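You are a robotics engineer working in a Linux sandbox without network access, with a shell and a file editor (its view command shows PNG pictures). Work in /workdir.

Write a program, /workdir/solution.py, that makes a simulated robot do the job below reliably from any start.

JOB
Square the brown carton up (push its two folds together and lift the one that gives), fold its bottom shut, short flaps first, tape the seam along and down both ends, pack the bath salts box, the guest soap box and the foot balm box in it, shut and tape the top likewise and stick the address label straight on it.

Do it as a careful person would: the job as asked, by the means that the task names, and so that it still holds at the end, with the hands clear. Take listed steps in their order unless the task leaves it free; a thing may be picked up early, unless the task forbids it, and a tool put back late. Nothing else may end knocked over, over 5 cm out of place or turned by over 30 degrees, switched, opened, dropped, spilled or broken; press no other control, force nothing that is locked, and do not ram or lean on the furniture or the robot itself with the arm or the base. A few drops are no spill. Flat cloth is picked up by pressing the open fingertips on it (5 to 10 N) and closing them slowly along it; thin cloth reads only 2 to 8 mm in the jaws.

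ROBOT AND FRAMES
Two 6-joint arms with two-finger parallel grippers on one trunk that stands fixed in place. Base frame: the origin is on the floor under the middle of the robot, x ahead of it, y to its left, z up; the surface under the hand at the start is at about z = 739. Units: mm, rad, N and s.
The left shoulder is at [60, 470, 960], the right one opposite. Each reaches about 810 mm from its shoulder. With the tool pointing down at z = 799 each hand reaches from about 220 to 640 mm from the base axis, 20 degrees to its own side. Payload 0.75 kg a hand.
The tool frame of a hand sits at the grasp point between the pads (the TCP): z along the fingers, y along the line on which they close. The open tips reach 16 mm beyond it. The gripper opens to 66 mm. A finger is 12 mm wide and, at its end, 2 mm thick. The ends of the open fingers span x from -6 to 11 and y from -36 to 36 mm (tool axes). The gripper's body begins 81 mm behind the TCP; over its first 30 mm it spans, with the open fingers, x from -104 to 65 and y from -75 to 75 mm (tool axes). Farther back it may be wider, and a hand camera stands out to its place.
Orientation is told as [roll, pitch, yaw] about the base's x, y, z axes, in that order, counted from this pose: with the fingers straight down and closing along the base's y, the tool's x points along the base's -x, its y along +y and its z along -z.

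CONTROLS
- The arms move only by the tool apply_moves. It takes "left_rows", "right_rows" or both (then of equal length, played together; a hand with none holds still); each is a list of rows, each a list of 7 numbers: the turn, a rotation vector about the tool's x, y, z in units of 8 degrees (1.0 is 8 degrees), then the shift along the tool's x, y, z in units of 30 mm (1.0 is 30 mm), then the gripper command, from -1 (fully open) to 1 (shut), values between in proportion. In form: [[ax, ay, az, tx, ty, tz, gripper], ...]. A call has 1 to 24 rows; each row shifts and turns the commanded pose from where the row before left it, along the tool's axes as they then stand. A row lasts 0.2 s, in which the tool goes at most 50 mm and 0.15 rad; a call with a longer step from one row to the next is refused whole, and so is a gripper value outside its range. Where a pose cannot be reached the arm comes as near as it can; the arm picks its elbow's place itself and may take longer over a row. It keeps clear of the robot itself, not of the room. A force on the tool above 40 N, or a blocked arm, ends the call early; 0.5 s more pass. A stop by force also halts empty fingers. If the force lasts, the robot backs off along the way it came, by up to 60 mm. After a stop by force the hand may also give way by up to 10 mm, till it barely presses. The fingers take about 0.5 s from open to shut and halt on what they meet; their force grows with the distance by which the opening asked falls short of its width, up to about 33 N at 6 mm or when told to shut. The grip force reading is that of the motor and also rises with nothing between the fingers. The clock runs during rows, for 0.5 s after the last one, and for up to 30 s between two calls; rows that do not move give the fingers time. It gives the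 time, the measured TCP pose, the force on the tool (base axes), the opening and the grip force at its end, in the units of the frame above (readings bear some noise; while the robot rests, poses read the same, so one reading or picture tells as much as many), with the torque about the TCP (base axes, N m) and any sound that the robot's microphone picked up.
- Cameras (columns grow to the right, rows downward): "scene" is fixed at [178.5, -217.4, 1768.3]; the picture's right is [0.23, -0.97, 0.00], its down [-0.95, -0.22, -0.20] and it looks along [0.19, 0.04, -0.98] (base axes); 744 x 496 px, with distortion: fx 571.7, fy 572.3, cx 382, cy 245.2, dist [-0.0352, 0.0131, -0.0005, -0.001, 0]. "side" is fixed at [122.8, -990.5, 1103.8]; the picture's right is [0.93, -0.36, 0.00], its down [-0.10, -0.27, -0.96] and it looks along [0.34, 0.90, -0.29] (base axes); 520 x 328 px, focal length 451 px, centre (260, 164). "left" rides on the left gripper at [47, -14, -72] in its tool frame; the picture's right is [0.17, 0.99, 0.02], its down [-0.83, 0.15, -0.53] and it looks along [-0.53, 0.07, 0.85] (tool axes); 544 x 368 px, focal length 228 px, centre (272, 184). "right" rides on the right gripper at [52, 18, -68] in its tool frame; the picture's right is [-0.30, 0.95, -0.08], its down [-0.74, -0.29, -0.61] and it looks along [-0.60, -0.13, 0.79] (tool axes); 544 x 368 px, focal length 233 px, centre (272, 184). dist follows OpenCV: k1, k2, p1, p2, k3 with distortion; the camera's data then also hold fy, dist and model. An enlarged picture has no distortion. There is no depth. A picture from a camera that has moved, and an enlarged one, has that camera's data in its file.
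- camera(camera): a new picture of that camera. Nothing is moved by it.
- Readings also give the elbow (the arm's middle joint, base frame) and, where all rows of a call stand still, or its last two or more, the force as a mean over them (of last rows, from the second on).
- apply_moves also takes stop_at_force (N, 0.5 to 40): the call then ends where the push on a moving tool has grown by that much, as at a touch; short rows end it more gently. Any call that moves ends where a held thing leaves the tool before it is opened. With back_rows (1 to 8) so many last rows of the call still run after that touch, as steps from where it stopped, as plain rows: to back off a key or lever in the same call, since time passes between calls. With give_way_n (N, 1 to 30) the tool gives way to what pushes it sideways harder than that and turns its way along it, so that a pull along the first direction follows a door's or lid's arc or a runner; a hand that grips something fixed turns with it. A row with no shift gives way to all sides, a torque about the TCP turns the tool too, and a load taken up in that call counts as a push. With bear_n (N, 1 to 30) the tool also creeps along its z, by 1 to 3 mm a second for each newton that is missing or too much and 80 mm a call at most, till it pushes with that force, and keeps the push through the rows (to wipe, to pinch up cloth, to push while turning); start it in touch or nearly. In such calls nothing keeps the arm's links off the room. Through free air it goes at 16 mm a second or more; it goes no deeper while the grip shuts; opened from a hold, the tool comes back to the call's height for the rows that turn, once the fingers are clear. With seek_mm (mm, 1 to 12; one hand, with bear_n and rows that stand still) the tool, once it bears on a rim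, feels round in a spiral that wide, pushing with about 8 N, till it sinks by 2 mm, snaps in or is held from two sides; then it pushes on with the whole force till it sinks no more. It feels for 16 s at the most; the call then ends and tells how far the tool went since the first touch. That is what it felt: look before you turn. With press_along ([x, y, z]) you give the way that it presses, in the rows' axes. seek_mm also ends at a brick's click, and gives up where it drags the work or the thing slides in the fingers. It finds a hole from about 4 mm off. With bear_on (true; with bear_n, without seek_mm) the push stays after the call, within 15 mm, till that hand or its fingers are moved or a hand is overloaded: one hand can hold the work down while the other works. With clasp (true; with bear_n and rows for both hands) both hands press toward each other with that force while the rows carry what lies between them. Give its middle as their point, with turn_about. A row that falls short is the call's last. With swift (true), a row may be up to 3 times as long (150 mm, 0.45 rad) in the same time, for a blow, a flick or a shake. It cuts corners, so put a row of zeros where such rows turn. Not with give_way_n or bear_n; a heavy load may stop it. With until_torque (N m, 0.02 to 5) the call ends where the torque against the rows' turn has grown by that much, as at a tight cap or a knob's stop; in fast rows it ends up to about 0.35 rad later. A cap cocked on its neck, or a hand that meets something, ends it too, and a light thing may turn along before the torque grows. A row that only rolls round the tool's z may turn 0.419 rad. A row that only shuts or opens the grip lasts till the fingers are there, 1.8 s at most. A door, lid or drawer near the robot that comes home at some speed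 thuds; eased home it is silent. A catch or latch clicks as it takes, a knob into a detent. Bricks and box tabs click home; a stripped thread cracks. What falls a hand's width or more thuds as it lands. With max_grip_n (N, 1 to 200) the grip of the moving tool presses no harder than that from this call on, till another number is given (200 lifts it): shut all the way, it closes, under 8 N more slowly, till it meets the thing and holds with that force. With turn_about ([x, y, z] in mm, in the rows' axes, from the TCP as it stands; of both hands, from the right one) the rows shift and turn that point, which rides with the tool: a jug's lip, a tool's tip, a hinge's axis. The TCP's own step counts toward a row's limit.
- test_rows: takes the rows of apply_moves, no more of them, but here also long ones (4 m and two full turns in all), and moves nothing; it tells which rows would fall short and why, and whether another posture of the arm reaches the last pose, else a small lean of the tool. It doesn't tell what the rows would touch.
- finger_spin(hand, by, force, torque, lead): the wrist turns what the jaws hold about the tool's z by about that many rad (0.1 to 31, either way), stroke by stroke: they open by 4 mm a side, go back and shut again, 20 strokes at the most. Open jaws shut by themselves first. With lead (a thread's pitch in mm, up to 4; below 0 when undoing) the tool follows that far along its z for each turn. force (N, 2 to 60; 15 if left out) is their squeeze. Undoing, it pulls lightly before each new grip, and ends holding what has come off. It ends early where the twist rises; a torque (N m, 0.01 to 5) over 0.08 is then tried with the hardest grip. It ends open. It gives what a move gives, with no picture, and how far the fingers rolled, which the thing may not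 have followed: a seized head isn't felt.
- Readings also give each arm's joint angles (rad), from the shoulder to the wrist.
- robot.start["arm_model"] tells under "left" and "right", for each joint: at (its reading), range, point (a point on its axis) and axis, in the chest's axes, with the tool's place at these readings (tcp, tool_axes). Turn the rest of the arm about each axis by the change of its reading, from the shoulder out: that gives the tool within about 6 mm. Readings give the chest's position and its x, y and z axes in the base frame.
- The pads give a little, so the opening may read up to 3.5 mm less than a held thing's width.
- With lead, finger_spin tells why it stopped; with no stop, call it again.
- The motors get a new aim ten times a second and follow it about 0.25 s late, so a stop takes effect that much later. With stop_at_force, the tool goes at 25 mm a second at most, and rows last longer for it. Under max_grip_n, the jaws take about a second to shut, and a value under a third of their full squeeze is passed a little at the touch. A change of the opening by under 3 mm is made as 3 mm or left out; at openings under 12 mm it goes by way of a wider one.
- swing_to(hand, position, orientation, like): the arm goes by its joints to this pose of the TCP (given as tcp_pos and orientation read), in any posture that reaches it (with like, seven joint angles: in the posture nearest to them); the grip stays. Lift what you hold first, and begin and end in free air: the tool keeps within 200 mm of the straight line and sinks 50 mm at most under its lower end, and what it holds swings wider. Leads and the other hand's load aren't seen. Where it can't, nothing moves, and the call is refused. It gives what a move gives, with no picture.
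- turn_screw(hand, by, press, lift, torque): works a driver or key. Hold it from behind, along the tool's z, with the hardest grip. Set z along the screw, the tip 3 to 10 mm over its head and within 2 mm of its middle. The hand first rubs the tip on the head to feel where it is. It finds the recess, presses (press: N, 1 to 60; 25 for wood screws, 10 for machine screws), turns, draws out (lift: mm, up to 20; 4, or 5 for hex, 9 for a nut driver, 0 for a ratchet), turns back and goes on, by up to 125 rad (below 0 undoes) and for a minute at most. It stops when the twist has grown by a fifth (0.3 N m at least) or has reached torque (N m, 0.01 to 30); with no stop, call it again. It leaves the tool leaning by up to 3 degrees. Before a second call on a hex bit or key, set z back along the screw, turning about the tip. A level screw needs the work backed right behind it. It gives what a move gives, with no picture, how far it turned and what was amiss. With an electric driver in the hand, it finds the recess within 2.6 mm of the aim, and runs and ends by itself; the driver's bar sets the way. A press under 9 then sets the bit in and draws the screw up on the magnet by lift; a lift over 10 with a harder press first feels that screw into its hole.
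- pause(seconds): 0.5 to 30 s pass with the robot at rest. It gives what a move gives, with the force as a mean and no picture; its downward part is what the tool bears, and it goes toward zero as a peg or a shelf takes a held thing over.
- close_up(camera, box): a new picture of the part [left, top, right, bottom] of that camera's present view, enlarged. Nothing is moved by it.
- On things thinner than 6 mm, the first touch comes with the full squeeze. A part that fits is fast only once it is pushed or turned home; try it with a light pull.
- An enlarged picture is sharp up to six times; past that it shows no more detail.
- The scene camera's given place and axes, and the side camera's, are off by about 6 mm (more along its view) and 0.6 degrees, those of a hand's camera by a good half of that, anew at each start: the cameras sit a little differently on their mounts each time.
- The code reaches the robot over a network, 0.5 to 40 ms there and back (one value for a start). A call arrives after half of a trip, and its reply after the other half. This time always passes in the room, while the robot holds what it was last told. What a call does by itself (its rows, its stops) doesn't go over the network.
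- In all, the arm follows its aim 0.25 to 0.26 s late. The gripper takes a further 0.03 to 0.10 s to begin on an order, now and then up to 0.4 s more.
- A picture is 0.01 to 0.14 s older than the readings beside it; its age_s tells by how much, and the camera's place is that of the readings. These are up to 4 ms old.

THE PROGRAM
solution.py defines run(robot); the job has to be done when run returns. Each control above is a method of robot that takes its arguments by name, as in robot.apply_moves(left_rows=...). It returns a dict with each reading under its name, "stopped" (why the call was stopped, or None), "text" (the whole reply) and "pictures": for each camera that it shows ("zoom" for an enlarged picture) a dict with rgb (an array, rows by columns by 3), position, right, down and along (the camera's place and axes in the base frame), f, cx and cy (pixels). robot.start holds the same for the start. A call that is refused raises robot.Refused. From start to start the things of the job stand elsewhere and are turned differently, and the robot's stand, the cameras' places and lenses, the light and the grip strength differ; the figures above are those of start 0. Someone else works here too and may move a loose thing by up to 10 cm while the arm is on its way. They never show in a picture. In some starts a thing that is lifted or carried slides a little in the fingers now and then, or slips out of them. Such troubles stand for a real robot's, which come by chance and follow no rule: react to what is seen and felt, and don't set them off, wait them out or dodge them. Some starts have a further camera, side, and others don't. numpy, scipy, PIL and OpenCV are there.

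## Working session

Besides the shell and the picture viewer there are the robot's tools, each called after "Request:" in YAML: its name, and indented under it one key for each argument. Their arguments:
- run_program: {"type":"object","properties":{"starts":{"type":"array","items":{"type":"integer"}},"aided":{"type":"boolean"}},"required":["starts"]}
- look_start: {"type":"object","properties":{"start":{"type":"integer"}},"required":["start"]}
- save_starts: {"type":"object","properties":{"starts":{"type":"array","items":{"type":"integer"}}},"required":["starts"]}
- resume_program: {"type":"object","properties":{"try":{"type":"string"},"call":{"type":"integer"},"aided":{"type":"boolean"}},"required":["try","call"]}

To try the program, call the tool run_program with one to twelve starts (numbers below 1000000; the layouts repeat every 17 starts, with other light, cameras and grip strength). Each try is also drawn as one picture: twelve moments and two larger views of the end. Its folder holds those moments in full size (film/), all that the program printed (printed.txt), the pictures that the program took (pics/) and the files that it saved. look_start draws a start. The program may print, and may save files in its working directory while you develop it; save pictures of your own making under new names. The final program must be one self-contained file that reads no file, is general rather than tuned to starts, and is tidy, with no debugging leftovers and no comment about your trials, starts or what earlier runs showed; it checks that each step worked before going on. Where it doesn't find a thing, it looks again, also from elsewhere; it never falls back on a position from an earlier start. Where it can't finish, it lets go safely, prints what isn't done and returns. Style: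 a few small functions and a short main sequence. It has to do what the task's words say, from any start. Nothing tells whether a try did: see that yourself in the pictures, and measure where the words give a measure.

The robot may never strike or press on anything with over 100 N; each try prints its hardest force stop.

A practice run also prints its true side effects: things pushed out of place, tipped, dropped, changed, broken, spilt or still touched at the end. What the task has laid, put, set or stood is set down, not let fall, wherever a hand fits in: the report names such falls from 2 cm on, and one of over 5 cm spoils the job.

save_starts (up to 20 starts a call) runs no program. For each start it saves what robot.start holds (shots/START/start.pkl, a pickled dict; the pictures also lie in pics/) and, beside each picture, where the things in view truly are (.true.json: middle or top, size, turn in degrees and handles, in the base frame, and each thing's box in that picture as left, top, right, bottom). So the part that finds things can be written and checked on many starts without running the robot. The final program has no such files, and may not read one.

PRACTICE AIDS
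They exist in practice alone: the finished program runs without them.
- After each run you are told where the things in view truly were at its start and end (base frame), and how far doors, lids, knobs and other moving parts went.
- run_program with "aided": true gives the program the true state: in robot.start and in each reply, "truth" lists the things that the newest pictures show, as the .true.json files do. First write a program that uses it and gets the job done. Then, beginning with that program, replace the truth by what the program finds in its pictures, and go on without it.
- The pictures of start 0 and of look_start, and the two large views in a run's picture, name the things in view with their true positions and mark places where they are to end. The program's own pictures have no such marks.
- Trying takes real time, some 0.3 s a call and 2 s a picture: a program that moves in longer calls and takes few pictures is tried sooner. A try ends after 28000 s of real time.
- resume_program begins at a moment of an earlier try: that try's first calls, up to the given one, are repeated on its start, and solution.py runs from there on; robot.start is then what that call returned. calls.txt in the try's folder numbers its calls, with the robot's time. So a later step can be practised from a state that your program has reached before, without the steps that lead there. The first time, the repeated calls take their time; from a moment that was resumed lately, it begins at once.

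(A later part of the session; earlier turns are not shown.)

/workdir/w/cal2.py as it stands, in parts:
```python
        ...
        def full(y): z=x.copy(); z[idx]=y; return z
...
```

View /workdir/w/a.png

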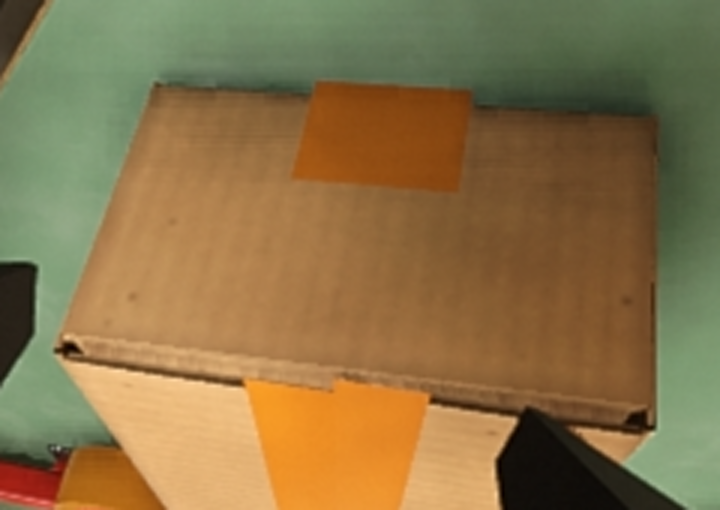

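```bash
cd /workdir && python3 - <<'E'
import cv2,glob,numpy as np
H=cv2.getPerspectiveTransform(np.float32([(153,85),(657,117),(655,430),(57,350)]),np.float32([(0,0),(157,0),(157,106),(0,106)]))
print('tape end of 155, mm:',cv2.perspectiveTransform(np.float32([[(292,178),(458,192)]]),H).round(0))
rows=[]
for d in sorted(glob.glob('runs/14[12]_start*')):
    sel=[]
    for f in sorted(glob.glob(d+'/pics/*_right.png')):
        n=int(f.split('/')[-1].split('_')[0])
        im=cv2.imread(f); hsv=cv2.cvtColor(im,cv2.COLOR_BGR2HSV)
        red=(((hsv[...,0]<7)|(hsv[...,0]>172))&(hsv[...,1]>150)&(hsv[...,2]>60))[60:330,170:380].sum()
        if n>45 and red>900: sel.append((n,im))
    print(d.split('start')[1],[n for n,_ in sel])
    ims=[]
    for n,im in sel[:7]:
        im=cv2.resize(im,(118,80),interpolation=cv2.INTER_AREA); cv2.putText(im,f"{d.split('start')[1]}:{n}",(2,11),0,0.4,(255,0,0),1); ims.append(im)
    rows.append(np.hstack(ims+[np.full((80,118,3),255,np.uint8)]*(7-len(ims))))
cv2.imwrite('w/a.png',np.hstack([np.vstack(rows[:12]),np.vstack(rows[12:])]))
E
```

```text
tape end of 155, mm: [[[ 54.  35.]
  [103.  36.]]]
140 [47, 102, 318, 635]
141 [70, 284, 647]
142 [53, 61, 75, 292, 359, 662]
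143 [94, 366, 695]
144 [68, 82, 293, 368, 699]
145 [46, 95, 348, 387, 725]
146 [48, 50, 323, 667]
147 [119, 146, 368, 713]
148 [70, 272, 335, 618]
149 [47, 49, 70, 305, 661]
150 [55, 332, 680]
151 [99, 331, 694]
152 [95, 113, 323, 648]
153 [54, 96, 133, 337, 712]
154 [49, 52, 94, 316, 653]
155 [56, 91, 332, 685, 763]
156 [51, 53, 299, 374, 715]
157 [51, 91, 304, 651, 721]
158 [53, 69, 284, 684]
159 [57, 71, 301, 368, 658]
160 [46, 95, 316, 652]
161 [69, 302, 377, 702]
162 [49, 94, 392, 723]
163 [322, 386, 723]
```

View /workdir/w/a.png

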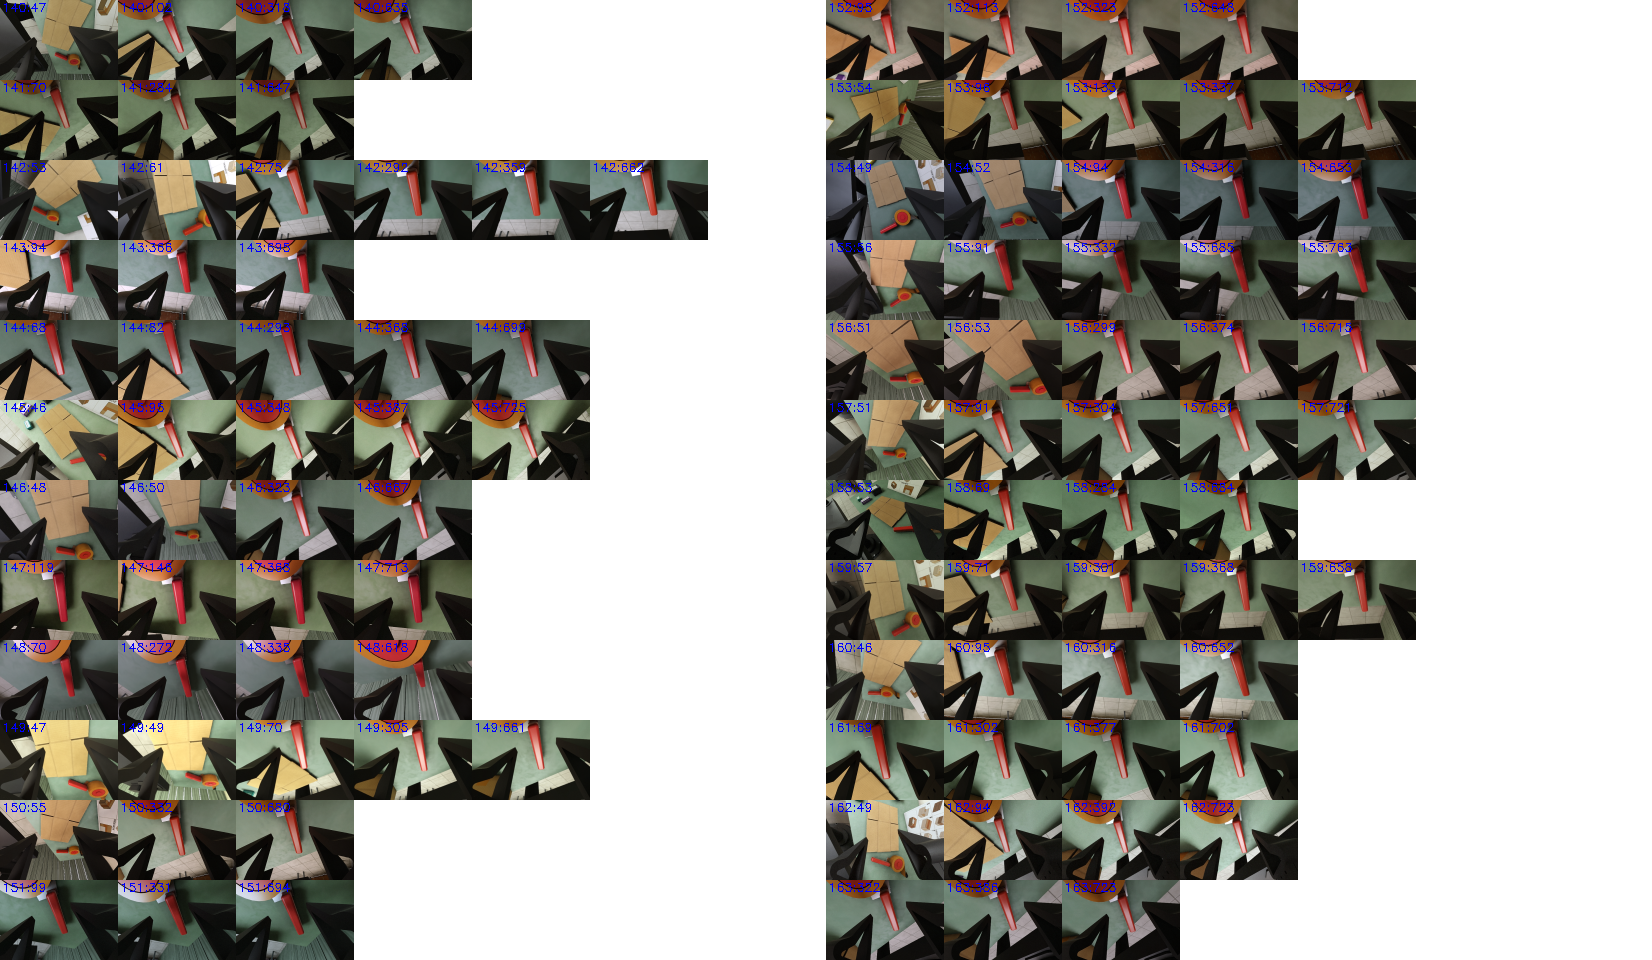

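```bash
cd /workdir && python3 - <<'E'
import cv2,glob,numpy as np
rows=[]
for r,s,a,b in [(141,144,68,82),(141,145,348,387),(141,147,119,146),(142,152,95,113),(142,153,96,133),(142,163,322,386)]:
    fs=sorted(glob.glob(f'runs/{r}_start{s}/pics/*.png')); num=lambda f:int(f.split('/')[-1].split('_')[0])
    before=[f for f in fs if num(f)<a and 'scene' in f][-1:]
    mid=[f for f in fs if a<num(f)<b]
    print(s,[f.split('/')[-1][:-4] for f in mid])
    ims=[]
    for f in (before+mid)[:6]:
        im=cv2.resize(cv2.imread(f),(255,170),interpolation=cv2.INTER_AREA); cv2.putText(im,f"{s}:"+f.split('/')[-1][:-4],(2,12),0,0.45,(0,0,255),1); ims.append(im)
    rows.append(np.hstack(ims+[np.full((170,255,3),255,np.uint8)]*(6-len(ims))))
cv2.imwrite('w/a.png',np.vstack(rows))
E
cmp solution.py runs/142_start163/solution.py && cmp solution.py runs/141_start140/solution.py && echo "solution.py is the tested file"; python3 w/lint.py; grep -n "truth\|open(\|pickle\|imwrite\|imread\|DEV\|time.sleep" solution.py; grep -n "print(" solution.py; head -14 solution.py
```

```text
144 []
145 ['361_zoom', '362_zoom', '363_zoom', '364_zoom', '376_zoom', '383_zoom', '384_zoom']
147 ['139_zoom', '140_zoom', '141_zoom', '142_zoom']
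152 ['109_zoom']
153 ['115_zoom', '116_zoom', '118_zoom', '119_zoom', '125_zoom', '126_zoom', '127_zoom', '128_zoom']
163 ['332_zoom', '350_zoom', '375_zoom', '381_zoom', '382_zoom']
solution.py is the tested file
unused []
undefined set()
twice []
suspects []
2444 lines; longest [144, 144, 147, 152, 154]
2443:        print(f"Stopped because {reason}. Not done: {', '.join(what for _, what in steps)}.")
import collections
import contextlib
import itertools
import re

import cv2
import numpy as np
from scipy import ndimage, optimize
from scipy.spatial.transform import Rotation

X, Y, Z = np.eye(3)
HANDS = ("left", "right")
```

View /workdir/w/a.png

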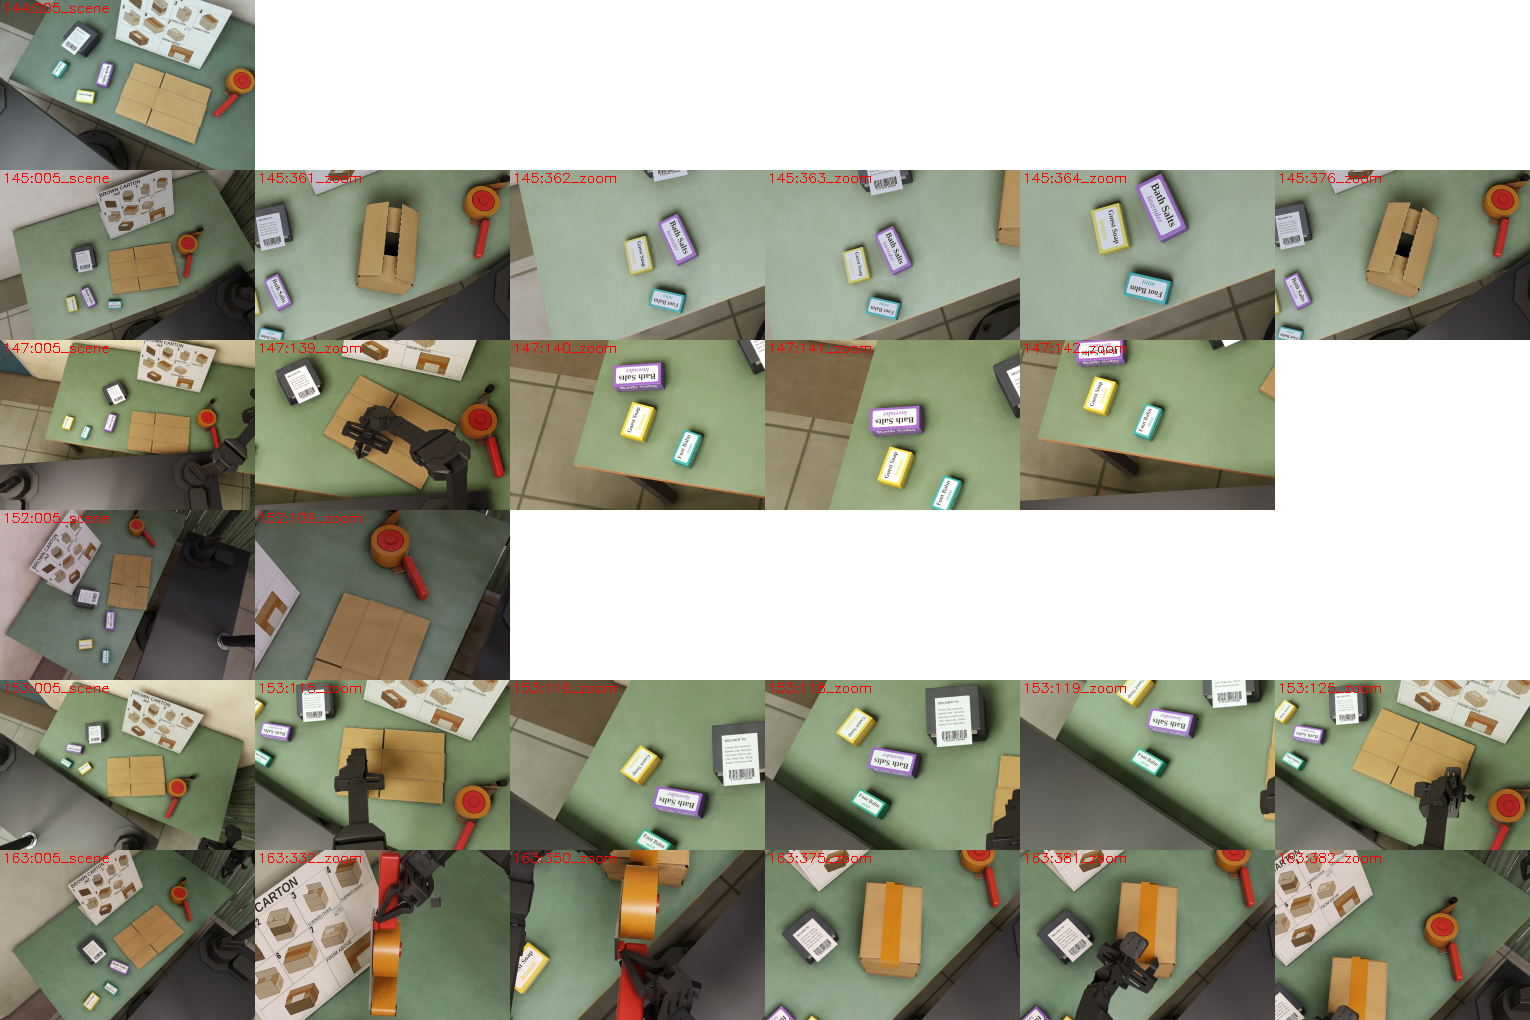

